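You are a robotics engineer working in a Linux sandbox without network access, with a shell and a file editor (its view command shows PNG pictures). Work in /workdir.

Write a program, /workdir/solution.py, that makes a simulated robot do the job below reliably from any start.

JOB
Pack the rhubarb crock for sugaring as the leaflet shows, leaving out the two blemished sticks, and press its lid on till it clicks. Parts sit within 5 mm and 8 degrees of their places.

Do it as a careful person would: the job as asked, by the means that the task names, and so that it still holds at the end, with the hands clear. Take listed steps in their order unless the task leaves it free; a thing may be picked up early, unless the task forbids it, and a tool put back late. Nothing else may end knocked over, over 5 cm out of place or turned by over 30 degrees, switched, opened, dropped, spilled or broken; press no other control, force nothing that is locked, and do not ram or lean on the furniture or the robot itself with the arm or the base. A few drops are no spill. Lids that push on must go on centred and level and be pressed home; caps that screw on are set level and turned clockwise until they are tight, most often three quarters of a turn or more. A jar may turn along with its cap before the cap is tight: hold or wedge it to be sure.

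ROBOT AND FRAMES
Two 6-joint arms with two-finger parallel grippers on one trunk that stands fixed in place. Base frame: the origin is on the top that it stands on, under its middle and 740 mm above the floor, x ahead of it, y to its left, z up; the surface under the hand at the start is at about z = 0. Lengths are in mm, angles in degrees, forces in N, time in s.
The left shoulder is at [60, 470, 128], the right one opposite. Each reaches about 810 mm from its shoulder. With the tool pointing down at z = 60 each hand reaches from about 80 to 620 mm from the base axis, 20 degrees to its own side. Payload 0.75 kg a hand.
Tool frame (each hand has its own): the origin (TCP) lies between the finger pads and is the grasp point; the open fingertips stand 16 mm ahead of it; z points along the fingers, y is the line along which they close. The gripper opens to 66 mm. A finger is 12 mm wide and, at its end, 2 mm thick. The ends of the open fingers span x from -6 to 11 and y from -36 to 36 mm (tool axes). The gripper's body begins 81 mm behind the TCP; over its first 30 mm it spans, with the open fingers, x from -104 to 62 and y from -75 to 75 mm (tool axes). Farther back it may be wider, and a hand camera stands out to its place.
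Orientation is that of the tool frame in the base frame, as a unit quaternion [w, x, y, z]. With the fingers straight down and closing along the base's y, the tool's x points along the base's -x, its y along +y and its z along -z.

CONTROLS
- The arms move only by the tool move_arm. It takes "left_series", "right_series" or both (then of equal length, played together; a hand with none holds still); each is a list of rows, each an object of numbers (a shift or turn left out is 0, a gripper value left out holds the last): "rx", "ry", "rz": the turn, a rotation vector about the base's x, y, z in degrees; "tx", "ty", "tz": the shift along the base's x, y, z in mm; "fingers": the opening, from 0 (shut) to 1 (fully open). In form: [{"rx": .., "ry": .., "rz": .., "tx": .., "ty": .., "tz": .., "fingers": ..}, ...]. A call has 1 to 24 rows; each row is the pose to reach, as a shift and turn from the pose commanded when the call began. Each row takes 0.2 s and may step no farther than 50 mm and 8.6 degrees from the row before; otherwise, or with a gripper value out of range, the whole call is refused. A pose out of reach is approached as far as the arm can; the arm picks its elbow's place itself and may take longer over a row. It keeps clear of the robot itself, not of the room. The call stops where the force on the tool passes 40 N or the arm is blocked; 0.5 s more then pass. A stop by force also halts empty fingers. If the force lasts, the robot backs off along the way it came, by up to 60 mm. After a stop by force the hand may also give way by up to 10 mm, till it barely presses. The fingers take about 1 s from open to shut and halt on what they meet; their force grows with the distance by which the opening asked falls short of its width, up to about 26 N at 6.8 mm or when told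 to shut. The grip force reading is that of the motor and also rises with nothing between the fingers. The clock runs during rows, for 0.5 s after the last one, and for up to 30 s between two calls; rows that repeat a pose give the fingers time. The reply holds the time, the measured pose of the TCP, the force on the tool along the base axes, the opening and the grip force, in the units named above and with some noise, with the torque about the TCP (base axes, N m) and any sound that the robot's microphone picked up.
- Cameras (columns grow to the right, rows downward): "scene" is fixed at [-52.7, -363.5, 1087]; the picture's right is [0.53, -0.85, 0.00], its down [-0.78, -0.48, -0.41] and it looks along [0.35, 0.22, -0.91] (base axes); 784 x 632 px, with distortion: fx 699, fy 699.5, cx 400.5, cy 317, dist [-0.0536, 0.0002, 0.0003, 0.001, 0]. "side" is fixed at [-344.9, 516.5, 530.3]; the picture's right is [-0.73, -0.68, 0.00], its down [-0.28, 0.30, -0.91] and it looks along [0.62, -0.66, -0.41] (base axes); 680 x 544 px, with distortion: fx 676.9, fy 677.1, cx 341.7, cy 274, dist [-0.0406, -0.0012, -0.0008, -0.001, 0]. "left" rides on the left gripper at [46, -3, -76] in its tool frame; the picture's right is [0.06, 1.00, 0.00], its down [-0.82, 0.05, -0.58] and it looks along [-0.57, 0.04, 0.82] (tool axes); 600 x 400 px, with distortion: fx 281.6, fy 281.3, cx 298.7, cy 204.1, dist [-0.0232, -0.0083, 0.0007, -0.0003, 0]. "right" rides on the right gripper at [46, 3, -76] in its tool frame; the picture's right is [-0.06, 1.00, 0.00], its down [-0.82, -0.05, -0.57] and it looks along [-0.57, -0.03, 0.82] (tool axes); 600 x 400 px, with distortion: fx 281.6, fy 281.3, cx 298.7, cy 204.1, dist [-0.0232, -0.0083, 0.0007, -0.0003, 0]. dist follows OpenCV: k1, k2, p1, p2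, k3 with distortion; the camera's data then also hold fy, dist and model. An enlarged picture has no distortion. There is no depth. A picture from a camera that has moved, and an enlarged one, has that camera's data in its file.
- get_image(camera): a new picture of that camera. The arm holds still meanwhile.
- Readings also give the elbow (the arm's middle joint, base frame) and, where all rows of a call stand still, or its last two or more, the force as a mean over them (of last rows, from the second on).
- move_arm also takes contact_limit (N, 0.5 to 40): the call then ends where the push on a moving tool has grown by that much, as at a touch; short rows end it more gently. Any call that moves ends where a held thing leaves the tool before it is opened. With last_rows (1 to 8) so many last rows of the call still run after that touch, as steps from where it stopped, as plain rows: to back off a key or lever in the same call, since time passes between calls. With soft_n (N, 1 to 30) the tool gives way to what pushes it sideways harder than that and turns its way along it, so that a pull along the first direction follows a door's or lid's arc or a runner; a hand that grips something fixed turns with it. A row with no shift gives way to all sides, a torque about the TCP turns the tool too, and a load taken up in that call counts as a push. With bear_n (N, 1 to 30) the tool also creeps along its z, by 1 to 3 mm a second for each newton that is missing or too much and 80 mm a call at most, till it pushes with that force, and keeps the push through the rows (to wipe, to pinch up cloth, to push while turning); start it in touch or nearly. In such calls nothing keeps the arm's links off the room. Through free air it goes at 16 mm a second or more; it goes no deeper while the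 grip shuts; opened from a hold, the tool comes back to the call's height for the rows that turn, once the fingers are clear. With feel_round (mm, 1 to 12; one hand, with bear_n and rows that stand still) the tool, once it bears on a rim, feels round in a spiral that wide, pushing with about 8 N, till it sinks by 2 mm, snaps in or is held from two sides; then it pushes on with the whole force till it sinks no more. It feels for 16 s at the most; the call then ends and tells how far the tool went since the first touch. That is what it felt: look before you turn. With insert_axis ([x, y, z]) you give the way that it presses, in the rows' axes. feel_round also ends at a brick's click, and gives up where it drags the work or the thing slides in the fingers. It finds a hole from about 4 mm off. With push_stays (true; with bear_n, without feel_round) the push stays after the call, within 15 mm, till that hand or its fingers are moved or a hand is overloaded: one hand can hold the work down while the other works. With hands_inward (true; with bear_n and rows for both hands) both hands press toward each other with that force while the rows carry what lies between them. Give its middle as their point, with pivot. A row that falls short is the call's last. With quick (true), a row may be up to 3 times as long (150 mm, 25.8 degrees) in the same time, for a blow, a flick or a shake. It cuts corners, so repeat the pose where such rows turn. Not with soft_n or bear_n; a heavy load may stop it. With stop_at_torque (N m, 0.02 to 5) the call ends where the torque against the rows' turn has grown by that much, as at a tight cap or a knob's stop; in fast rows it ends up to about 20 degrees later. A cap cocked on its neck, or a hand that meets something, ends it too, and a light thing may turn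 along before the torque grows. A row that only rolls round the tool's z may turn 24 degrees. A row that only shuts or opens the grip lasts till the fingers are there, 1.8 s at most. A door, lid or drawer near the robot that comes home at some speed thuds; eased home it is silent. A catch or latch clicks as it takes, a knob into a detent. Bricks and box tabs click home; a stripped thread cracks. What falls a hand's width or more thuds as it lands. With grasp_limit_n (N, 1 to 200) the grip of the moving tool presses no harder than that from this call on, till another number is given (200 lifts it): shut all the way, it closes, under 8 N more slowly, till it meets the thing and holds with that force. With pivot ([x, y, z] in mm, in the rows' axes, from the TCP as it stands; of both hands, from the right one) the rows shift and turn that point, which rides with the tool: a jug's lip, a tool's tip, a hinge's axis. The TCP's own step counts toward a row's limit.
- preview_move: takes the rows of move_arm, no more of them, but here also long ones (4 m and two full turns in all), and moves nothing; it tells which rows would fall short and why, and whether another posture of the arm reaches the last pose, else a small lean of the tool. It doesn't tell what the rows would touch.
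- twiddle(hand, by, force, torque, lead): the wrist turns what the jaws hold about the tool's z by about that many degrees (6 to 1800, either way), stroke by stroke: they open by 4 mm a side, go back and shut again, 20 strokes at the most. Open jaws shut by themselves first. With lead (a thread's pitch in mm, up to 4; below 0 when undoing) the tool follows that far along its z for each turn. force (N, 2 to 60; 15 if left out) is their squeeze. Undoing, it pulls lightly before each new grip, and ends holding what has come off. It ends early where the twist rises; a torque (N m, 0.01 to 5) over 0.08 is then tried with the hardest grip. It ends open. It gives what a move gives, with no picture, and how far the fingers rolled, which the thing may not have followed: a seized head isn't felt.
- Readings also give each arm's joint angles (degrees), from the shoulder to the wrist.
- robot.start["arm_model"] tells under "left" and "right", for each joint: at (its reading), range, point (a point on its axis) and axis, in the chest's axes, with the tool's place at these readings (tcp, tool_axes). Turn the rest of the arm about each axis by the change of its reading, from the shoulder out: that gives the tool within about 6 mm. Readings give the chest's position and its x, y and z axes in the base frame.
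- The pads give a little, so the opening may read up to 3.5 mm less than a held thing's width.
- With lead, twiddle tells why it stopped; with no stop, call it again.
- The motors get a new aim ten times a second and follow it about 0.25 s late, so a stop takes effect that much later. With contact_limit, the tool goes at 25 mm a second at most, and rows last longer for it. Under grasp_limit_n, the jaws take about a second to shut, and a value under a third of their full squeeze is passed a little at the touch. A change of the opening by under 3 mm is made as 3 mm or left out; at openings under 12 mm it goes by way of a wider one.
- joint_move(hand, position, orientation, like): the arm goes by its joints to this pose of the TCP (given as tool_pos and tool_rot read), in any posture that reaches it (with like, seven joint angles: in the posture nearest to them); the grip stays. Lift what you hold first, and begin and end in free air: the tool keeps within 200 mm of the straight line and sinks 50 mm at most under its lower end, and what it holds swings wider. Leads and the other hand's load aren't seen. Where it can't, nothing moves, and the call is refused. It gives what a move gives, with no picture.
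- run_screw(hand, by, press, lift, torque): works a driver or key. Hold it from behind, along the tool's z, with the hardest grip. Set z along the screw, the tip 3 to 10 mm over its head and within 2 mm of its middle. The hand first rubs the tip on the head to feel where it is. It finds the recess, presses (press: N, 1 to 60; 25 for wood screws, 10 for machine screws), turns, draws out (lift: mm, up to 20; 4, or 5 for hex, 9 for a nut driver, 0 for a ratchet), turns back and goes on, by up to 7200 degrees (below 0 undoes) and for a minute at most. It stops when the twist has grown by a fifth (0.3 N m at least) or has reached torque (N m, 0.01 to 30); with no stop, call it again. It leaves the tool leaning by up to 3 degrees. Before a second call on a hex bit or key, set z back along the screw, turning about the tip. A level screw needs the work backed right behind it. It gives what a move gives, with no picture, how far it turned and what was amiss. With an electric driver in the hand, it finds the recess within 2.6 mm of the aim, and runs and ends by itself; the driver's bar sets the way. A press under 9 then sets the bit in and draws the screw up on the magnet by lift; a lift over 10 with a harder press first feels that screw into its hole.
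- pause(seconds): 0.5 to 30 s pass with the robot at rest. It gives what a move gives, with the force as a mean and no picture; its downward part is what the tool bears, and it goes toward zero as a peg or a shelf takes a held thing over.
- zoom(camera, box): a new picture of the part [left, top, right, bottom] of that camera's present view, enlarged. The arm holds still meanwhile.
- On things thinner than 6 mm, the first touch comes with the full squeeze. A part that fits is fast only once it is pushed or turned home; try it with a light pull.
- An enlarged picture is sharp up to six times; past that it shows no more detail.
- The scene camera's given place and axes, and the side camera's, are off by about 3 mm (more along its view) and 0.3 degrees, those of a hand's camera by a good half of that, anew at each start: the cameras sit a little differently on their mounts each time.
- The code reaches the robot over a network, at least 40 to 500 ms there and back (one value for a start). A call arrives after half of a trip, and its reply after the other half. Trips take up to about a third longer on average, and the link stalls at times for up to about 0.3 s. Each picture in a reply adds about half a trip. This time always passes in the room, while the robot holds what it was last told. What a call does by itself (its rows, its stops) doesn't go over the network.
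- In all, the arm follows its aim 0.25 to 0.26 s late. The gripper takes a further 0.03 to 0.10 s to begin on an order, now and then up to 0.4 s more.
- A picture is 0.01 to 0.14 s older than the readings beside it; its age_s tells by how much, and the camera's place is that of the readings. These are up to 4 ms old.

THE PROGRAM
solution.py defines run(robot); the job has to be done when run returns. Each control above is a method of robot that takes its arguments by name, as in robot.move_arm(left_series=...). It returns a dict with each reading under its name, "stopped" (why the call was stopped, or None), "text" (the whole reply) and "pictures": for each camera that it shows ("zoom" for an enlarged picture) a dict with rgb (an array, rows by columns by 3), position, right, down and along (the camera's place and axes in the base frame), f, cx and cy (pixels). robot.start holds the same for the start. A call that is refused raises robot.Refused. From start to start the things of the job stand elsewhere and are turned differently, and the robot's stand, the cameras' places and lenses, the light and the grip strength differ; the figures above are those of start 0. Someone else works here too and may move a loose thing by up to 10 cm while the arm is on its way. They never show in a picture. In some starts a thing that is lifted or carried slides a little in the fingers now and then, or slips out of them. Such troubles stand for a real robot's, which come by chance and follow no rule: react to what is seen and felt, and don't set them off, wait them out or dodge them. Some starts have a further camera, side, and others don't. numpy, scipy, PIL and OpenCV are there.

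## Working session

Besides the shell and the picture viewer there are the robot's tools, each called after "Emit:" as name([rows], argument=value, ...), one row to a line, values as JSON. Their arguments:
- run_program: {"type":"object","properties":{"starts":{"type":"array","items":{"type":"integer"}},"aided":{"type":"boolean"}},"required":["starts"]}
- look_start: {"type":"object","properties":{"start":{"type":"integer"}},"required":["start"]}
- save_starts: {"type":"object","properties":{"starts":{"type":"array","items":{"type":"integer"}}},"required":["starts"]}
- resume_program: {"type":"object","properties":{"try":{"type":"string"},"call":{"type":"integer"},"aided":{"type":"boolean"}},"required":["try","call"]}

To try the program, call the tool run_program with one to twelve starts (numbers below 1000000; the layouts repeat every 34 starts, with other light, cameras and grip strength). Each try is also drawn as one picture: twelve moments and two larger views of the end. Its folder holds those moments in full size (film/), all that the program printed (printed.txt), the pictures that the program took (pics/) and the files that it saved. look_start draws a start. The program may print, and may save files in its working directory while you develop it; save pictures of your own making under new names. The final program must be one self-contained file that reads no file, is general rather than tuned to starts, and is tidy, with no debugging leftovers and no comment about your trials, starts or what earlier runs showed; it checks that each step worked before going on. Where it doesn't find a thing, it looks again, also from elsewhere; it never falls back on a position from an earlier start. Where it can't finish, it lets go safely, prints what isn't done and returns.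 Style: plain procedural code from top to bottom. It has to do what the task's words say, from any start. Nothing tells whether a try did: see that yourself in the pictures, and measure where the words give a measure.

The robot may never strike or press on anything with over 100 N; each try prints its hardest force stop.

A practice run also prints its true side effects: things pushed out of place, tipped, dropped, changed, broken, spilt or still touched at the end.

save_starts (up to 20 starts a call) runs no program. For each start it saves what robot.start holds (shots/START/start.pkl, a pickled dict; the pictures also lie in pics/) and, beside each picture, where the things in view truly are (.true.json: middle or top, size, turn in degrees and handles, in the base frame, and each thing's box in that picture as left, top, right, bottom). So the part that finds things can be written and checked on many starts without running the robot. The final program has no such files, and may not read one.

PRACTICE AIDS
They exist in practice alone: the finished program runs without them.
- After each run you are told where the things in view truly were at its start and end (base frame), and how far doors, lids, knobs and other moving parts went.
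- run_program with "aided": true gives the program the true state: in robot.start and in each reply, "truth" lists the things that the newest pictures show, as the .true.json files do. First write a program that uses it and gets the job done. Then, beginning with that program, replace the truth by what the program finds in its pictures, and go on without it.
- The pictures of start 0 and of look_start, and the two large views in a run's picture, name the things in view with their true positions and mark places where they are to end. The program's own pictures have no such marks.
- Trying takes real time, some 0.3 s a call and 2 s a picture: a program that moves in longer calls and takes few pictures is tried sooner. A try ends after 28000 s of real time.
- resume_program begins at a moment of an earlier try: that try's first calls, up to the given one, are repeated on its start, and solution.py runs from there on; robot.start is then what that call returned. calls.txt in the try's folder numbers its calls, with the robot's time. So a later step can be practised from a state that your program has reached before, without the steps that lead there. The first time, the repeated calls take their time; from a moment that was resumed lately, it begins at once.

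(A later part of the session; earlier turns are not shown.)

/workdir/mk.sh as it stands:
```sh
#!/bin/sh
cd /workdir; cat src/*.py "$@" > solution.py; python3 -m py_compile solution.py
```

```bash
cd /workdir && cat src/70_find.py
```

```text
# ---------------------------------------------------------------- finding things

# The bench in plan, as a picture whose columns run along x and whose rows run along y.
PLAN_STEP, PLAN_SIZE = 2.0, (360, 720)
PLAN = shift(-40, -740) @ np.diag([PLAN_STEP, PLAN_STEP, 1, 1])
# For each kind of part: the height at which its outline is sought, how wide a band inside the
# outline has its colour, how far outside that colour has ended, and the least match that counts.
SOUGHT = {'board': (8, 10, 1, 0.5), 'weight': (3, 8, 1, 0.65), 'grid': (5, 8, 1, 0.65), 'lid': (8, 5, 1, 0.5),
          'crock': (45, 7, 8, 0.42), 'stick': (12, 11, 1, 0.55)}


def plan_of(view, mask, z):
    """A mask as seen from straight above, for things at the level z; one half where nothing is seen."""
    warp = view.lens @ (inverse(view.pose) @ shift(z=z) @ PLAN)[:3, [0, 1, 3]]
    columns, rows = np.meshgrid(*map(np.arange, PLAN_SIZE))
    ahead = warp[2, 0] * columns + warp[2, 1] * rows + warp[2, 2] > 1
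    plan = cv2.warpPerspective((mask - 0.5) * view.clear, warp, PLAN_SIZE, flags=cv2.INTER_LINEAR | cv2.WARP_INVERSE_MAP)
    return (plan * ahead + 0.5).astype(np.float32)


def search(view, kind):
    """The places, the likeliest first, where a part's outline matches a patch of its colour."""
    (length, breadth), (z, band, fringe, least) = PRISMS[kind][0][:2], SOUGHT[kind]
    plan = plan_of(view, colour(view, kind), z)
    half = int((np.hypot(length, breadth) / 2 + 10) / PLAN_STEP)
    cells = np.dstack(np.meshgrid(*[np.arange(-half, half + 1) * PLAN_STEP] * 2))
    yaws, scores = np.arange(0, 90 if length == breadth else 180, 3), []
    for yaw in yaws:
        beyond = (np.abs(cells @ turn(z=yaw)[:2, :2]) - (length / 2, breadth / 2)).max(2)
        inner, outer = (beyond < 0) & (beyond > -band), (beyond > fringe) & (beyond < fringe + 6)
        scores.append(cv2.filter2D(plan, -1, inner / inner.sum() - outer / outer.sum()))
    score, best, places = np.max(scores, 0), np.argmax(scores, 0), []
    while score.max() > least:
        row, column = np.unravel_index(score.argmax(), score.shape)
        pose = upright(*carry(PLAN, (column, row, 0)), yaws[best[row, column]])
        red, blue = shade_of(view, shift(z=z) @ pose)
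        places.append(SimpleNamespace(kind=kind, pose=pose, view=view, match=score.max(), red=red, blue=blue))
        taken = carry(np.linalg.inv(PLAN) @ pose, outline(1.5 * length, 1.5 * breadth, 1, 0))
        cv2.fillConvexPoly(score, taken[:, :2].round().astype(np.int32), 0)
    return places


def shade_of(view, pose):
    """The median colour measures along a part's middle line."""
    pixels = project(view, carry(pose, box_points((-40, -4, 2), (40, 4, 3), 3)))[None]
    return np.median(sample(view.red, pixels)), np.median(sample(view.blue, pixels))


def is_sound(red, blue):
    """Sound sticks are crimson, blemished ones brown."""
    return red > 0.4 and blue > -0.22 * red


def find_leaflets(view):
    """The poses of the leaflets, which lean back from a foot that faces the robot."""
    paper = (plan_of(view, colour(view, 'grid'), 0) > 0.75).astype(np.uint8)
    _, labels, boxes, _ = cv2.connectedComponentsWithStats(cv2.morphologyEx(paper, cv2.MORPH_OPEN, np.ones((2, 2), np.uint8)))
    for label in np.flatnonzero((boxes[:, 0] * PLAN_STEP > 380) & (boxes[:, 3] * PLAN_STEP > 150)):
        rows = np.flatnonzero((labels == label).any(1))
        x, y, _ = carry(PLAN, np.c_[(labels[rows] == label).argmax(1), rows, 0 * rows]).T
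        slope, offset = siegelslopes(x, y)
        foot = y[np.abs(x - offset - slope * y) < 5]
        if abs(slope) < 0.5 and np.ptp(foot) > 100:
            half = PRISMS['leaflet'][0][1] / 2 - 5
            middle = max(foot.min() + half, foot.max() - half, key=abs)
            yield upright(offset + slope * middle, middle, 0, -np.degrees(np.arctan(slope))) @ turn(y=30) @ shift(10)


def overviews():
    """Pictures of the bench: with both arms swung aside, and then from other stands."""
    for arm in (W.left, W.right):
        park(arm, 75)
    yield look()
    for arm, bearing in ((W.right, -25), (W.left, -25), (W.right, -70), (W.left, -70), (W.right, 15)):
        park(arm, bearing)
        yield look()
        yield look(arm)
        park(arm, 75)


def adopt(kind, places):
    """Makes the known parts of a kind agree with the places where such parts were seen."""
    known, period = parts_of(kind), 90 if PRISMS[kind][0][0] == PRISMS[kind][0][1] else 180
    for place in places:
        pose = resting(*place.pose[:2, 3], yaw_of(place.pose)) if place.kind == 'stick' else place.pose
        fit = fit_part([place.view], place.kind, pose, LEVEL, 8)
        pose = fit.pose if fit.share > 0.45 else pose
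        same = [part for part in known
                if apart(part.pose, pose) < 9 and abs(wrap(yaw_of(part.pose) - yaw_of(pose), period)) < 8]
        if same:
            known = [part for part in known if part is not same[0]]
        else:
            new_part(kind, aligned(pose, known[0].pose) if kind == 'crock' and known else pose)
    for part in known:
        forget(part)


def sort_out(places):
    """Tells which of the places are the parts that lie on the bench. Returns the kinds that lack one."""
    def among(kind, *others):
        return [place for place in places if place.kind == kind
                and all(distance_to(part, place.pose[None, :3, 3]) > 0 for other in others for part in parts_of(other))]

    for kind, others in (('board', ()), ('crock', ('board',)), ('weight', ('crock',)),
                         ('grid', ('crock', 'weight')), ('lid', ('crock', 'board'))):
        seen = among(kind, *others)
        if kind == 'crock':
            seen = [place for place in seen if all(apart(place.pose, known.pose) < 150 for known in parts_of(kind))]
        if W.wanted[kind] and (seen or kind != 'crock'):
            adopt(kind, sorted(seen, key=lambda place: place.red - place.blue if kind == 'weight' else place.match)[-1:])
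    sticks = among('stick', 'crock', 'weight')
    adopt('stick', [place for place in sticks if is_sound(place.red, place.blue)])
    adopt('blemished', [place for place in sticks if not is_sound(place.red, place.blue)])
    return [kind for kind, count in W.wanted.items() if len(parts_of(kind)) < count]


def survey():
    """Finds the things on the bench, and looks on from elsewhere while any is missing."""
    places = []
    for view in overviews():
        if not parts_of('leaflet') and not view.arm:
            for pose in find_leaflets(view):
                new_part('leaflet', pose)
        for leaflet in parts_of('leaflet'):
            hide(view, carry(leaflet.pose, part_points('leaflet')))
        places += [place for kind in SOUGHT for place in search(view, kind)
                   if not any(other.kind == kind and apart(other.pose, place.pose) < (35 if view.arm else 12)
                              for other in places)]
        missing = sort_out(places)
        note('survey', missing)
        if not missing:
            return
    raise Trouble('not found on the bench: ' + ', '.join(missing))


def look_at(arm, part, margin=14):
    """An enlarged picture of a part."""
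    corners = part_points(part.kind)
    pose = tool_pose(arm) @ part.held if part is arm.load else part.pose
    return look(arm, carry(pose, corners + margin * np.sign(corners) * (1, 1, 0.3)))


def locate(view, kind, pose, freedom):
    """Fits a part that may lie some way from where it is thought to be."""
    fit = fit_part([view], kind, pose, freedom, 10)
    near = [] if fit.share > 0.8 else [place for place in search(view, kind) if apart(place.pose, pose) < 130]
    guesses = [shift(z=pose[2, 3]) @ aligned(place.pose, pose, 180 if kind == 'board' else 90) for place in near[:1]]
    return max([fit] + [fit_part([view], kind, guess, freedom, 14) for guess in guesses], key=lambda fit: fit.share)


def sight(arm, part, stands, slack):
    """Fits the arm's errors to views of a part from several sides and heights. The part's known
    place may be off by the slack. False if the views do not agree."""
    mark = SimpleNamespace(guess=part.pose, pose=part.pose, freedom=np.array([slack, slack, 0, 0, 0, 0.5 + slack / 20]))
    before, sightings = (arm.error, arm.sightings), []
    for heading, height in stands:
        pose = viewpoint(arm, part.pose[:3, 3], heading, height)
        if pose is None:
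            continue
        travel(arm, pose, FULL_OPENING)
        fit = locate(look_at(arm, part, 25 if arm.sightings else 45), part.kind, mark.pose, np.array([50, 50, 10, 4, 4, 30]))
        note('sight', arm.name, part.kind, fit.share, gap(mark.pose, fit.pose))
        if fit.share > 0.45:
            sightings += fit.sightings
            sightings[-1].mark, sightings[-1].noise = mark, 0.15 if part.kind == 'grid' else 0.5
            arm.sightings = before[1] + sightings
            calibrate(arm)
            part.pose = mark.pose
    worst = max([np.median(np.abs(misfit(s, mark.pose))) for s in sightings] + [0])
    note('sighted', len(sightings), worst, gap(mark.guess, mark.pose), arm.error)
    if len(sightings) < len(stands) / 2 or worst > 1.0:
        arm.error, arm.sightings = before
        return False
    return True


def tune(arm):
    """Calibrates an arm. The right one's frame is the standard: the scene camera is set by it,
    and the left arm by the scene camera."""
    kind, slack, stands = (('grid', 12.0, ((0, 245), (110, 225), (-110, 265), (-50, 205), (55, 180))) if arm is W.right else
                           ('board', 2.5, ((0, 335), (70, 315), (-70, 355), (20, 255))))
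    for _ in range(3):
        part, before = the(kind), the(kind).pose
        bearing = polar(arm, before @ DOWN)[0]
        make_way(arm)
        if sight(arm, part, [(bearing + roll, height) for roll, height in stands], slack):
            break
        survey()
    else:
        raise Trouble(f'the {arm.name} arm could not be calibrated')
    if arm is W.right:
        W.scene_error = shift(*gap(before, part.pose)[:2])
        for other in W.parts:
            if other is not part and other.kind not in FIXTURES:
                other.pose = W.scene_error @ other.pose
```

```bash
cd /workdir && cat src/80_steps.py src/90_run.py tmp/dev.py
```

```text
# ---------------------------------------------------------------- taking and laying down

def refit(part, views, reach):
    """Updates the pose of a part that lies on the bench; False if it is not seen there."""
    if part.kind == 'stick':
        fit = fit_stick(views, part.pose, np.array([30, 30, 3, 25, 4, 20]), reach, (0, 180, 60, -60, 120, -120))
        fit.share *= is_sound(*shade_of(views[0], fit.pose))
        part.roll = fit.roll
    else:
        fit = fit_part(views, part.kind, shift(z=-part.pose[2, 3]) @ part.pose, LEVEL + (0, 0, 1, 0, 0, 0), reach)
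    note('refit', part.kind, fit.share, gap(part.pose, fit.pose), part.roll)
    if fit.share > 0.45:
        part.pose = fit.pose
    return fit.share > 0.45


def holds(arm, part):
    return -7 < width(arm) - GRIPS[part.kind][1] < 4


def check_load(arm):
    """Measures how the part lies in the hand."""
    part, tool = arm.load, tool_pose(arm)
    if not holds(arm, part):
        raise Trouble(f'the {part.kind} slipped out of the fingers')
    views = [look_at(arm, part)]
    if part.kind == 'stick':
        rolls = (0, 180) if width(arm) > 18 else (0, 180, 90, -90)
        fit = fit_stick(views, tool @ part.held, np.array([8, 1, 3, 8, 6, 2]), 8, rolls)
    else:
        fit = fit_part(views, part.kind, tool @ part.held, np.array([4, 4, 3, 3, 3, 6]), 8)
    note('load', part.kind, fit.share, gap(HAND @ part.held, HAND @ inverse(tool) @ fit.pose), getattr(fit, 'roll', 0), width(arm))
    if fit.share < 0.4:
        raise Trouble(f'the {part.kind} does not lie in the hand as it should')
    part.held, part.roll = inverse(tool) @ fit.pose, fit.roll if part.kind == 'stick' else 0.0


def close_on(arm, part):
    """Shuts the fingers on a part, which they centre, and a stick also square to themselves."""
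    set_fingers(arm, 0)
    if not holds(arm, part):
        raise Trouble(f'the fingers missed the {part.kind}')
    held = HAND @ inverse(tool_pose(arm)) @ part.pose
    if part.kind == 'stick':
        way = held[:3, 0] * np.sign(held[0, 0])
        held = shift(*held[:3, 3]) @ turn(y=-np.degrees(np.arctan2(way[2], way[0])))
    held[1, 3] = 0
    arm.load, part.held = part, inverse(HAND) @ held


def let_go(arm, opening):
    """Opens the fingers, and notes where the load stays."""
    if arm.load:
        arm.load.pose, arm.load = tool_pose(arm) @ arm.load.held, None
    set_fingers(arm, min(opening, FULL_OPENING))


def rise(arm, height=70):
    """Draws the hand back the way that it points, and up."""
    pose = tool_pose(arm)
    way = np.array([0, 0, 1]) - pose[:3, 2]
    slide(arm, shift(*(height * way / np.linalg.norm(way))) @ pose, 15)


def take(part, grip):
    """Looks at a part, grips it and lifts it. False if it lies otherwise than the grip was planned for."""
    arm, planned = grip.arm, part.pose
    if not arm.sightings:
        tune(arm)
        return False
    part.misses += 1
    make_way(arm)
    travel(arm, look_pose(part, grip.pose), FULL_OPENING)
    views = [look_at(arm, part, 30)]
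    if not refit(part, views, 20):
        raise Trouble(f'the {part.kind} is not where it was')
    if apart(part.pose, planned) > 6 + grip.room / 2 or grip.purpose not in (None, purpose_of(part)):
        part.misses -= 1
        return False
    above = part.pose @ grip.pose @ shift(z=30) @ HAND
    slide(arm, above, opening=max(grip.opening, 38))
    settle(arm, above, 1.5, 2)
    if not refit(part, views + [look_at(arm, part)], 5):
        raise Trouble(f'the {part.kind} is not where it was')
    goal = part.pose @ grip.pose @ HAND
    slide(arm, goal @ shift(z=-18), 8, grip.opening)
    settle(arm, goal @ shift(z=-18), 1.5, 2)
    if slide(arm, goal, 6):
        raise Trouble(f'the hand met something beside the {part.kind}')
    settle(arm, goal, 1.0, 4)
    note('grip', gap(tool_pose(arm), goal))
    part.home = part.pose
    close_on(arm, part)
    rise(arm, 85)
    check_load(arm)
    part.misses -= 1
    return True


def put_down(arm, pose):
    """Lays the load on the bench and draws back."""
    part, goal = arm.load, pose @ inverse(arm.load.held)
    travel(arm, shift(z=50) @ goal)
    slide(arm, shift(z=6) @ goal, 12)
    settle(arm, shift(z=1) @ goal, 1.0, 3)
    let_go(arm, width(arm) + 14)
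    part.pose = pose
    rise(arm)


def turn_over(arm):
    """Stands the held stick on its end, and grips it anew so that it can be laid flat side down."""
    stick = arm.load
    path, turned = plan_turn(arm, stick)
    travel(arm, shift(z=45) @ path[0])
    settle(arm, shift(z=45) @ path[0], 1.5, 3)
    slide(arm, shift(z=5) @ path[0], 8)
    settle(arm, shift(z=-0.5) @ path[0], 1.0, 4)
    peek('standing')
    let_go(arm, 50)
    stick.pose, stick.roll = turned, 0.0
    if follow(arm, path[1:]):
        raise Trouble('the hand was stopped while it turned a stick over')
    settle(arm, path[-1], 1.2, 4)
    peek('regrip')
    close_on(arm, stick)
    slide(arm, shift(z=50) @ path[-1], 15)
    check_load(arm)


def free_hands():
    """After a mishap: lays down what a hand still holds, and lifts the hands clear."""
    for arm in (W.right, W.left):
        part = arm.load
        if part and holds(arm, part):
            slide(arm, drawn_in(arm, tool_pose(arm)) if tool_pose(arm)[2, 3] > 140 else shift(z=85) @ tool_pose(arm), 15)
            put_down(arm, free_spot(arm, part) if part.kind == 'stick' else part.home)
        elif tool_pose(arm)[2, 3] < 130:
            arm.load = None
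            set_fingers(arm, max(width(arm), min(width(arm) + 6, 40)))
            rise(arm, 80)
        arm.load = None


# ---------------------------------------------------------------- the crock

def crock_frame(layer=0):
    """The crock's frame, turned so that a layer's sticks lie along its x axis."""
    return the('crock').pose @ turn(z=90 * layer)


def floor_of(layer):
    """The height at which a layer lies; the weight is the third."""
    return CROCK_FLOOR + GRID_THICK + layer * STICK_HEIGHT


def face_crock():
    """Of the crock's four like poses, chooses the one that suits the right arm best."""
    def price(pose):
        hands = [pose @ turn(z=yaw) @ shift(-END_GRIP, side, z) @ HAND
                 for yaw in (0, 90) for side in (-20, 20) for z in (70, 130)]
        return max(abs(polar(W.right, hand)[5]) - 5 * min(room_at(W.right, hand, 30), 10) for hand in hands)

    the('crock').pose = min(map(crock_frame, range(4)), key=price)


def measure_crock():
    """Updates the crock's pose from where the right hand is. Returns the picture and how far the
    crock was from its known place."""
    arm, crock = W.right, the('crock')
    view = look(arm, carry(crock.pose, slab(150, 150, 1, 30, CROCK_HEIGHT)))
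    if arm.load:
        hide(view, carry(view.tool @ arm.load.held, part_points(arm.load.kind) * 1.04))
    fit = locate(view, 'crock', shift(z=-crock.pose[2, 3]) @ crock.pose, np.array([30, 30, 0.1 if arm.load else 1, 0, 0, 15]))
    note('crock', fit.share, gap(crock.pose, fit.pose)[[0, 1, 2, 5]], len(fit.sightings[0].points))
    if fit.share < 0.45:
        raise Trouble('the crock is not where it was')
    moved, crock.pose = apart(crock.pose, fit.pose), fit.pose
    return view, moved


def view_crock(layer=0):
    """Measures the crock from above, and returns the picture."""
    make_way(W.right)
    for _ in range(3):
        poses = [viewpoint(W.right, carry(crock_frame(), (0, 0, CROCK_HEIGHT)), yaw_of(crock_frame(layer + k)), 190)
                 for k in (0, 1, -1, 2)]
        travel(W.right, next(pose for pose in poses if pose is not None), FULL_OPENING)
        view, moved = measure_crock()
        if moved < 12:
            break
    report('top')
    return view


def fetch(kind):
    """Takes the grid, the weight or the lid with the right hand."""
    for _ in range(4):
        grip = best_grip(W.right, the(kind))
        if not grip:
            raise Trouble(f'the {kind} is out of reach')
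        if take(the(kind), grip):
            return
    raise Trouble(f'the {kind} could not be picked up')


def over_crock(z, place=(0, 0)):
    """The right hand's pose that holds its load level at that height and place in the crock."""
    arm = W.right
    poses = [crock_frame() @ shift(*place, z) @ turn(z=90 * k) @ inverse(arm.load.held) for k in range(4)]
    return min(poses, key=lambda pose: abs(wrap(yaw_of(pose @ DOWN) - yaw_of(crock_frame()) - 40))
               - 5 * min(joint_room(arm, shift(z=110 - z) @ pose), 15))


def lower(z, place=(0, 0), stride=6.0):
    """Lowers the right hand's load to that height in the crock, unless it meets something."""
    arm, goal = W.right, over_crock(z, place)
    stopped = slide(arm, goal, stride)
    note('lower', z, stopped, gap(tool_pose(arm), goal), W.reply['right_force'])
    if stopped or gap(goal, tool_pose(arm))[2] > 3 or not holds(arm, arm.load):
        raise Trouble(f'the {arm.load.kind} did not go down into its place')


def packed(part):
    """Lets go of the right hand's load in the crock."""
    let_go(W.right, width(W.right) + (7 if part.kind == 'stick' else 20))
    forget(part)
    W.wanted[part.kind] -= 1


def hover(z, ahead=0.0):
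    """Carries the load over the crock, and there checks the load and the crock's place."""
    arm = W.right
    travel(arm, over_crock(max(z, 100)))
    check_load(arm)
    slide(arm, over_crock(z) @ shift(-ahead))
    try:
        before = the('crock').pose
        measure_crock()
    except Trouble:
        note('crock not seen')
    the('crock').pose = before


def seat_grid():
    arm = W.right
    view_crock()
    fetch('grid')
    hover(CROCK_HEIGHT + 10)
    settle(arm, over_crock(CROCK_HEIGHT + 6))
    for z in (CROCK_HEIGHT - 3, CROCK_HEIGHT - 10, CROCK_FLOOR + 8):
        lower(z)
    settle(arm, over_crock(CROCK_FLOOR + 5), 0.6, 4)
    lower(CROCK_FLOOR)
    packed(arm.load)
    rise(arm, 80)


def check_grid():
    """Checks that the grid lies on the crock's floor, and refines the arm's errors on it there."""
    view = view_crock()
    fit = fit_part([view], 'grid', crock_frame() @ shift(z=CROCK_FLOOR), np.array([5, 5, 4, 3, 3, 5]), 6)
    note('grid in', fit.share, gap(crock_frame(), fit.pose))
    if fit.share < 0.45 or np.abs(gap(crock_frame() @ shift(z=CROCK_FLOOR), fit.pose)).max() > 5:
        raise Trouble('the grid does not lie in its place')
    grid = SimpleNamespace(kind='grid', pose=upright(*fit.pose[:2, 3], CROCK_FLOOR, yaw_of(fit.pose)))
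    sight(W.right, grid, [(yaw_of(crock_frame(layer)), 185) for layer in (0, 1)], 12.0)
    view_crock()


def stick_in_hand():
    """Gets a sound stick into the right hand, held by its end with its flat side down."""
    for _ in range(14):
        sticks = sorted(parts_of('stick'), key=lambda stick: (stick.misses, apart(stick.pose, crock_frame())))
        direct = ((stick, best_grip(W.right, stick, purpose_of(stick))) for stick in sticks if stick.misses == sticks[0].misses)
        relayed = ((stick, min(grips, key=lambda grip: grip.price)) for stick in sticks
                   for grips in [list(filter(None, (best_grip(arm, stick) for arm in (W.right, W.left))))] if grips)
        stick, grip = next(((stick, grip) for stick, grip in chain(direct, relayed) if grip), (None, None))
        if not grip:
            raise Trouble('no stick is in reach')
        note('stick', grip.arm.name, grip.purpose, ps(stick.pose), grip.price)
        if not take(stick, grip):
            continue
        held = HAND @ stick.held
        note('held', ps(held), stick.roll)
        if grip.purpose == purpose_of(stick) == 'crock' and abs(held[0, 3] - END_GRIP) < 3 and tilt_of(held) < 7:
            return stick
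        if grip.purpose == purpose_of(stick) == 'turn':
            turn_over(grip.arm)
        put_down(grip.arm, free_spot(grip.arm, stick))
    raise Trouble('no stick could be picked up')


def lay_stick(layer, side, tips):
    """Lets a stick into the crock, that far to the side and with the fingertips at that height."""
    arm = W.right
    stick = stick_in_hand()

    def hand(z):
        return crock_frame(layer) @ shift(-(HAND @ stick.held)[0, 3], side, z) @ HAND

    travel(arm, hand(110))
    slide(arm, hand(90))
    measure_crock()
    look_at(arm, stick)
    report('hover')
    slide(arm, hand(84))
    settle(arm, hand(82), 1.0, 4)
    if not holds(arm, stick) or slide(arm, hand(tips + 12), 10):
        raise Trouble('a stick did not go down into the crock')
    settle(arm, hand(tips + 12), 0.8, 3)
    settle(arm, hand(tips), 0.8, 4)
    note('release', gap(tool_pose(arm), hand(tips)), width(arm))
    packed(stick)
    slide(arm, hand(95), 12)
    view_crock(layer)


def spread_sticks(layer):
    """Pushes a layer's first two sticks out to the walls, with a finger on each side of the stem."""
    arm, floor = W.right, floor_of(layer)

    def hand(side, z):
        return crock_frame(1 - layer) @ shift(side, 0, z) @ HAND

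    travel(arm, hand(0, 100), 36)
    settle(arm, hand(0, 85), 1.0, 4)
    slide(arm, hand(0, floor + 7), 10)
    settle(arm, hand(0, floor + 7), 1.0, 3)
    for side in (1, -1):
        slide(arm, hand(side * 21, floor + 7), 4)
        settle(arm, hand(side * 24, floor + 7), 0.8, 4)
        note('pushed', gap(tool_pose(arm), hand(side * 24, floor + 7)))
    slide(arm, hand(0, floor + 14), 10)
    slide(arm, hand(0, 100))
    view_crock(layer)


def seat_weight():
    arm, top = W.right, floor_of(2)
    view = view_crock()
    stem = fit_part([view], 'stem', crock_frame() @ shift(z=CROCK_FLOOR), np.array([5, 5, 0, 0, 0, 0]), 6)
    place = (inverse(crock_frame()) @ stem.pose)[:2, 3]
    note('stem', stem.share, place)
    if stem.share < 0.45:
        raise Trouble('the stem is not to be seen')
    fetch('weight')
    hover(CROCK_FLOOR + STEM_TOP + 8)
    settle(arm, over_crock(CROCK_FLOOR + STEM_TOP + 4, place), 0.6)
    for z in (CROCK_FLOOR + STEM_TOP - 8, top + 8, top):
        lower(z, place, 4)
    packed(arm.load)
    rise(arm, 80)


def check_weight():
    fit = fit_part([view_crock()], 'weight', crock_frame() @ shift(z=floor_of(2)), np.array([5, 5, 8, 5, 5, 8]), 8)
    miss = gap(crock_frame() @ shift(z=floor_of(2)), fit.pose)
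    note('weight in', fit.share, miss)
    if fit.share < 0.45 or np.linalg.norm(miss[:3]) > 5 or np.linalg.norm(miss[3:]) > 8:
        raise Trouble('the weight does not lie in its place')


def close_lid():
    arm = W.right
    view_crock()
    fetch('lid')
    hover(CROCK_FLOOR + STEM_TOP + 8, 20)
    slide(arm, over_crock(CROCK_HEIGHT + 8), 10)
    settle(arm, over_crock(CROCK_HEIGHT + 5), 0.6)
    for z in range(52, 36, -2):
        stopped = slide(arm, over_crock(z), 3)
        note('lid', z, stopped, gap(tool_pose(arm), over_crock(48)), W.reply['right_force'], W.reply.get('heard'))
        if stopped or 'snap' in str(W.reply.get('heard')):
            break
    if 'snap' not in str(W.reply.get('heard')):
        raise Trouble('the lid did not click')
    packed(arm.load)
    rise(arm, 80)


# ---------------------------------------------------------------- the job

def begin(robot):
    W.robot, W.reply, W.parts, W.scene_error = robot, robot.start, [], np.eye(4)
    W.wanted = {'board': 1, 'crock': 1, 'grid': 1, 'stick': 8, 'weight': 1, 'lid': 1}
    W.casts = {name: cast_of(picture) for name, picture in robot.start['pictures'].items()}
    W.right, W.left = new_arm('right'), new_arm('left')
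    new_part('mast foot', np.eye(4))
    new_part('mast', shift(z=90) @ turn(y=-15))
    for arm in (W.right, W.left):
        new_part('arm foot', shift(*arm.shoulder[:2]))


def job():
    """The steps in their order, each with its name and arguments."""
    steps = [('finding the parts', survey), ('calibrating the arm', tune, W.right), ('facing the crock', face_crock),
             ('the grid', seat_grid), ('checking the grid', check_grid)]
    for layer in (0, 1):
        name, floor = f'layer {layer + 1}', floor_of(layer)
        steps += [(name, lay_stick, layer, side, max(floor + 7, 25)) for side in (-20.5, 20.5)]
        steps += [(name, spread_sticks, layer)]
        steps += [(name, lay_stick, layer, side, floor + 17.5) for side in (-17.8, 17.8)]
    return steps + [('the weight', seat_weight), ('checking the weight', check_weight), ('the lid', close_lid)]


def persist(step, *arguments):
    """Does a step; after a mishap it frees the hands, finds the parts anew and tries again."""
    for tries_left in range(5, -1, -1):
        try:
            return step(*arguments)
        except (Trouble, W.robot.Refused) as trouble:
            note('TROUBLE', trouble)
            if not tries_left:
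                raise
        free_hands()
        survey()


def run(robot):
    begin(robot)
    steps = job()
    try:
        while steps:
            note('STEP', steps[0][0], steps[0][2:] if steps[0][1] is not tune else '')
            persist(*steps[0][1:])
            steps.pop(0)
        print('The crock is packed and its lid has clicked.')
    except Exception as trouble:
        note_exception()
        print(f'Stopped: {trouble}. Not done:', ', '.join(dict.fromkeys(step[0] for step in steps)))
    try:
        free_hands()
        park(W.right)
    except (Trouble, robot.Refused) as trouble:
        print(f'The hands could not be parked: {trouble}')
# development helpers
import pickle, time, os
LOG=[]
def say(*a):
    with open('dev.txt','a') as f: print(*a,file=f)
np.set_printoptions(precision=2,suppress=True,linewidth=200)
class Spy:
    def __init__(s,r): s._r=r; s.start=r.start; s.Refused=r.Refused; s.n=0; s.truth={}
    def __getattr__(s,name):
        f=getattr(s._r,name)
        def g(**k):
            r=f(**k); s.n+=1
            if r.get('truth'): s.truth=r['truth']
            LOG.append((s.n,name,k,{a:b for a,b in r.items() if a!='pictures'}))
            return r
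        return g
_view_of=view_of
VIEWS=[]
def view_of(picture,name,arm=None):
    v=_view_of(picture,name,arm)
    q={k:x for k,x in picture.items() if k!='rgb'}
    q.update(name=name,crock=the('crock').pose.copy() if parts_of('crock') else None,scene_error=W.scene_error,jpg=cv2.imencode('.jpg',np.ascontiguousarray(picture['rgb'][...,::-1]),[1,98])[1],call=getattr(W.robot,'n',0),arm=arm.name if arm else None,reply={a:b for a,b in W.reply.items() if a not in('pictures','truth','text')})
    if arm: q.update(error=arm.error.copy(),mount=arm.mount,load=None if arm.load is None else dict(vars(arm.load)))
    import inspect
    q['where']=[f.function for f in inspect.stack()[1:5]]
    VIEWS.append(q); v.index=len(VIEWS)-1
    return v
def dump():
    pickle.dump(dict(log=LOG,settles=SET,views=VIEWS,start={a:b for a,b in W.robot.start.items() if a!='pictures'}),open('log.pkl','wb'))
_settle=settle
def settle(arm,goal,within=.7,tries=8):
    n=W.robot.n; ok=_settle(arm,goal,within,tries); SET.append((within,tries,W.robot.n-n,ok)); return ok
SET=[]
def truth(n,src=None):
    return [upright(t['centre'][0],t['centre'][1],t['foot_top_z'][0],t['yaw']) for t in (src or W.robot.start['truth']) if t['name']==n]
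def ps(T): return np.r_[T[:3,3],yaw_of(T),tilt_of(T)]

KIND={'glass crock':'crock','drain grid':'grid','crock weight':'weight','crock lid':'lid','rhubarb board':'board','sound rhubarb stick':'stick','blemished rhubarb stick':'blemished'}
def note(*a): say(W.robot.n,*[round(float(x),2) if isinstance(x,float) else np.round(x,1) if isinstance(x,np.ndarray) and len(x)<9 else x for x in a])
def note_exception():
    import traceback; say(traceback.format_exc())
def tpose(t): return upright(t['centre'][0],t['centre'][1],t['foot_top_z'][0],t['yaw'])
def peek(what):
    arm=W.right; c=tool_pose(arm)[:3,3]; name='side' if 'side' in W.robot.start['pictures'] else 'scene'
    first=W.robot.start['pictures'][name]; seen=carry(inverse(camera_pose(first)),c-(0,0,30)); px=seen[:2]/seen[2]*first['f']+(first['cx'],first['cy'])
    size=np.array(first['rgb'].shape[1::-1]); span=size/3.5; corner=np.clip(px-span/2,0,size-span)
    view_of(W.robot.zoom(camera=name,box=[int(v) for v in np.r_[corner,corner+span]])['pictures']['zoom'],name)
    say(W.robot.n,'PEEK',what,[(t['centre'],t['yaw'],t['tilt']) for t in W.robot.truth if np.hypot(*(t['centre'][:2]-c[:2]))<50])
def report(what):
    c=[t for t in W.robot.truth if t['name']=='glass crock']
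    if not c: return
    C=aligned(tpose(c[0]),the('crock').pose); out=[]
    for t in W.robot.truth:
        p=carry(inverse(C),t['centre'])
        if np.hypot(*p[:2])<60 and t is not c[0]: out.append('%s(%.0f %.0f %.0f y%.0f t%d)'%(KIND.get(t['name'],'?')[:2],*p,wrap(t['yaw']-yaw_of(C),90),t['tilt']))
    say(W.robot.n,'TRUE',what,gap(the('crock').pose,C)[[0,1,5]].round(1),' '.join(out))
_run=run
def run(robot):
    try: _run(Spy(robot))
    finally: dump()
```

```bash
cd /workdir && ./mk.sh tmp/dev.py && cat tmp/sh.py tmp/lg.py tmp/off.py tmp/ed.py && ls runs | tail -15 && nproc
```

```text
# sh.py run cols scale calls...   montage of the pictures taken at those calls (or a range a:b, or a function name)
from off import *
D=pickle.load(open('/workdir/runs/'+sys.argv[1]+'/log.pkl','rb'))
ims=[]
for a in sys.argv[4:]:
    for q in D['views']:
        if (a.isdigit() and q['call']==int(a)) or (':' in a and int(a.split(':')[0])<=q['call']<=int(a.split(':')[1])) or a in q['where']:
            im=cv2.imdecode(q['jpg'],1); im=cv2.resize(im,(600,int(600*im.shape[0]/im.shape[1]))); cv2.putText(im,str(q['call']),(5,22),0,0.8,(0,255,255),2); ims.append(im)
cv2.imwrite('/workdir/tmp/a.png',mont(ims,int(sys.argv[2]),float(sys.argv[3])))
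import pickle,sys,numpy as np
D=pickle.load(open('/workdir/runs/'+sys.argv[1]+'/log.pkl','rb'))
for n,name,k,r in D['log']:
    if int(sys.argv[2])<=n<=int(sys.argv[3]):
        if name!='move_arm': print(n,name); continue
        a='left' if 'left_series' in k else 'right'; rows=k[a+'_series']
        print(n,r['time_s'],a[0],len(rows),[round(v,2 if c=='fingers' else 1) for c,v in rows[-1].items()],{c:v for c,v in k.items() if 'series' not in c} or '','pos',r[a+'_tool_pos'],'w',r[a+'_width'],r[a+'_grasp_force'],'F',r[a+'_force'],r['stopped'] or '',r.get('sound') or '')
        if len(sys.argv)>4: print(r['text'])
import pickle,glob,sys,numpy as np
sys.path.insert(0,'/workdir/tmp')
exec(''.join(open(f).read() for f in sorted(glob.glob('/workdir/src/*.py'))))
np.set_printoptions(precision=2,suppress=True,linewidth=200)
from mont import mont
W.scene_error=np.eye(4)
def note(*a): pass
def load_start(k):
    W.robot=SimpleNamespace(start=pickle.load(open(f'/workdir/shots/{k}/start.pkl','rb'))); W.reply=W.robot.start
    W.casts={n:cast_of(p) for n,p in W.reply['pictures'].items()}
def ps(T): return np.r_[T[:3,3],yaw_of(T),tilt_of(T)]
def tpose(t): return upright(t['centre'][0],t['centre'][1],t['foot_top_z'][0],t['yaw'])
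def load_run(d):
    D=pickle.load(open(d+'/log.pkl','rb')); st=D['start']
    import json
    import os
    st['pictures']={n:dict(json.load(open(f'{d}/pics/000_{n}.json')),rgb=cv2.imread(f'{d}/pics/000_{n}.png')[...,::-1]) for n in ('left','right','scene','side') if os.path.exists(f'{d}/pics/000_{n}.png')}
    W.casts={n:cast_of(p) for n,p in st['pictures'].items()}; D['idx']={q['call']:i for i,q in enumerate(D['views'])}
    W.robot=SimpleNamespace(start=st); W.reply=st
    D['arms']={n:new_arm(n) for n in ('left','right')}
    return D
def get_view(D,i,error=None):
    q=D['views'][i]; W.scene_error=q.get('scene_error',np.eye(4)); W.reply=q['reply']; arm=D['arms'].get(q['arm'])
    if arm:
        arm.error=q['error'] if error is None else error; arm.mount=q['mount']; arm.load=SimpleNamespace(**q['load']) if q['load'] else None
    return view_of(dict(q,rgb=cv2.imdecode(q['jpg'],1)[...,::-1]),q.get('name',q['arm'] or 'scene'),arm)
def bgr(v): return np.ascontiguousarray(v.rgb[...,::-1].astype(np.uint8))
def draw(im,v,P,col=(0,255,255),closed=True):
    cv2.polylines(im,[np.round(project(v,P)*16).astype(np.int32)],closed,col,1,cv2.LINE_AA,4)
def sub(f,a,b,n=1):
    s=open(f).read(); assert a in s,(f,a); open(f,'w').write(s.replace(a,b) if n==0 else s.replace(a,b,n))
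def between(f,a,b,new):
    s=open(f).read(); i=s.index(a); j=s.index(b,i) if b else len(s); open(f,'w').write(s[:i]+new+s[j:])
H,G,A,M,P,B,L,F,S,R=['/workdir/src/'+n+'.py' for n in '10_head 20_geom 30_arm 40_motion 50_pics 55_body 60_plan 70_find 80_steps 90_run'.split()]
008_start2
009_start2
010_start2
011_start102
011_start103
011_start104
011_start105
011_start106
011_start107
011_start108
011_start109
011_start110
011_start111
011_start112
011_start113
2
```

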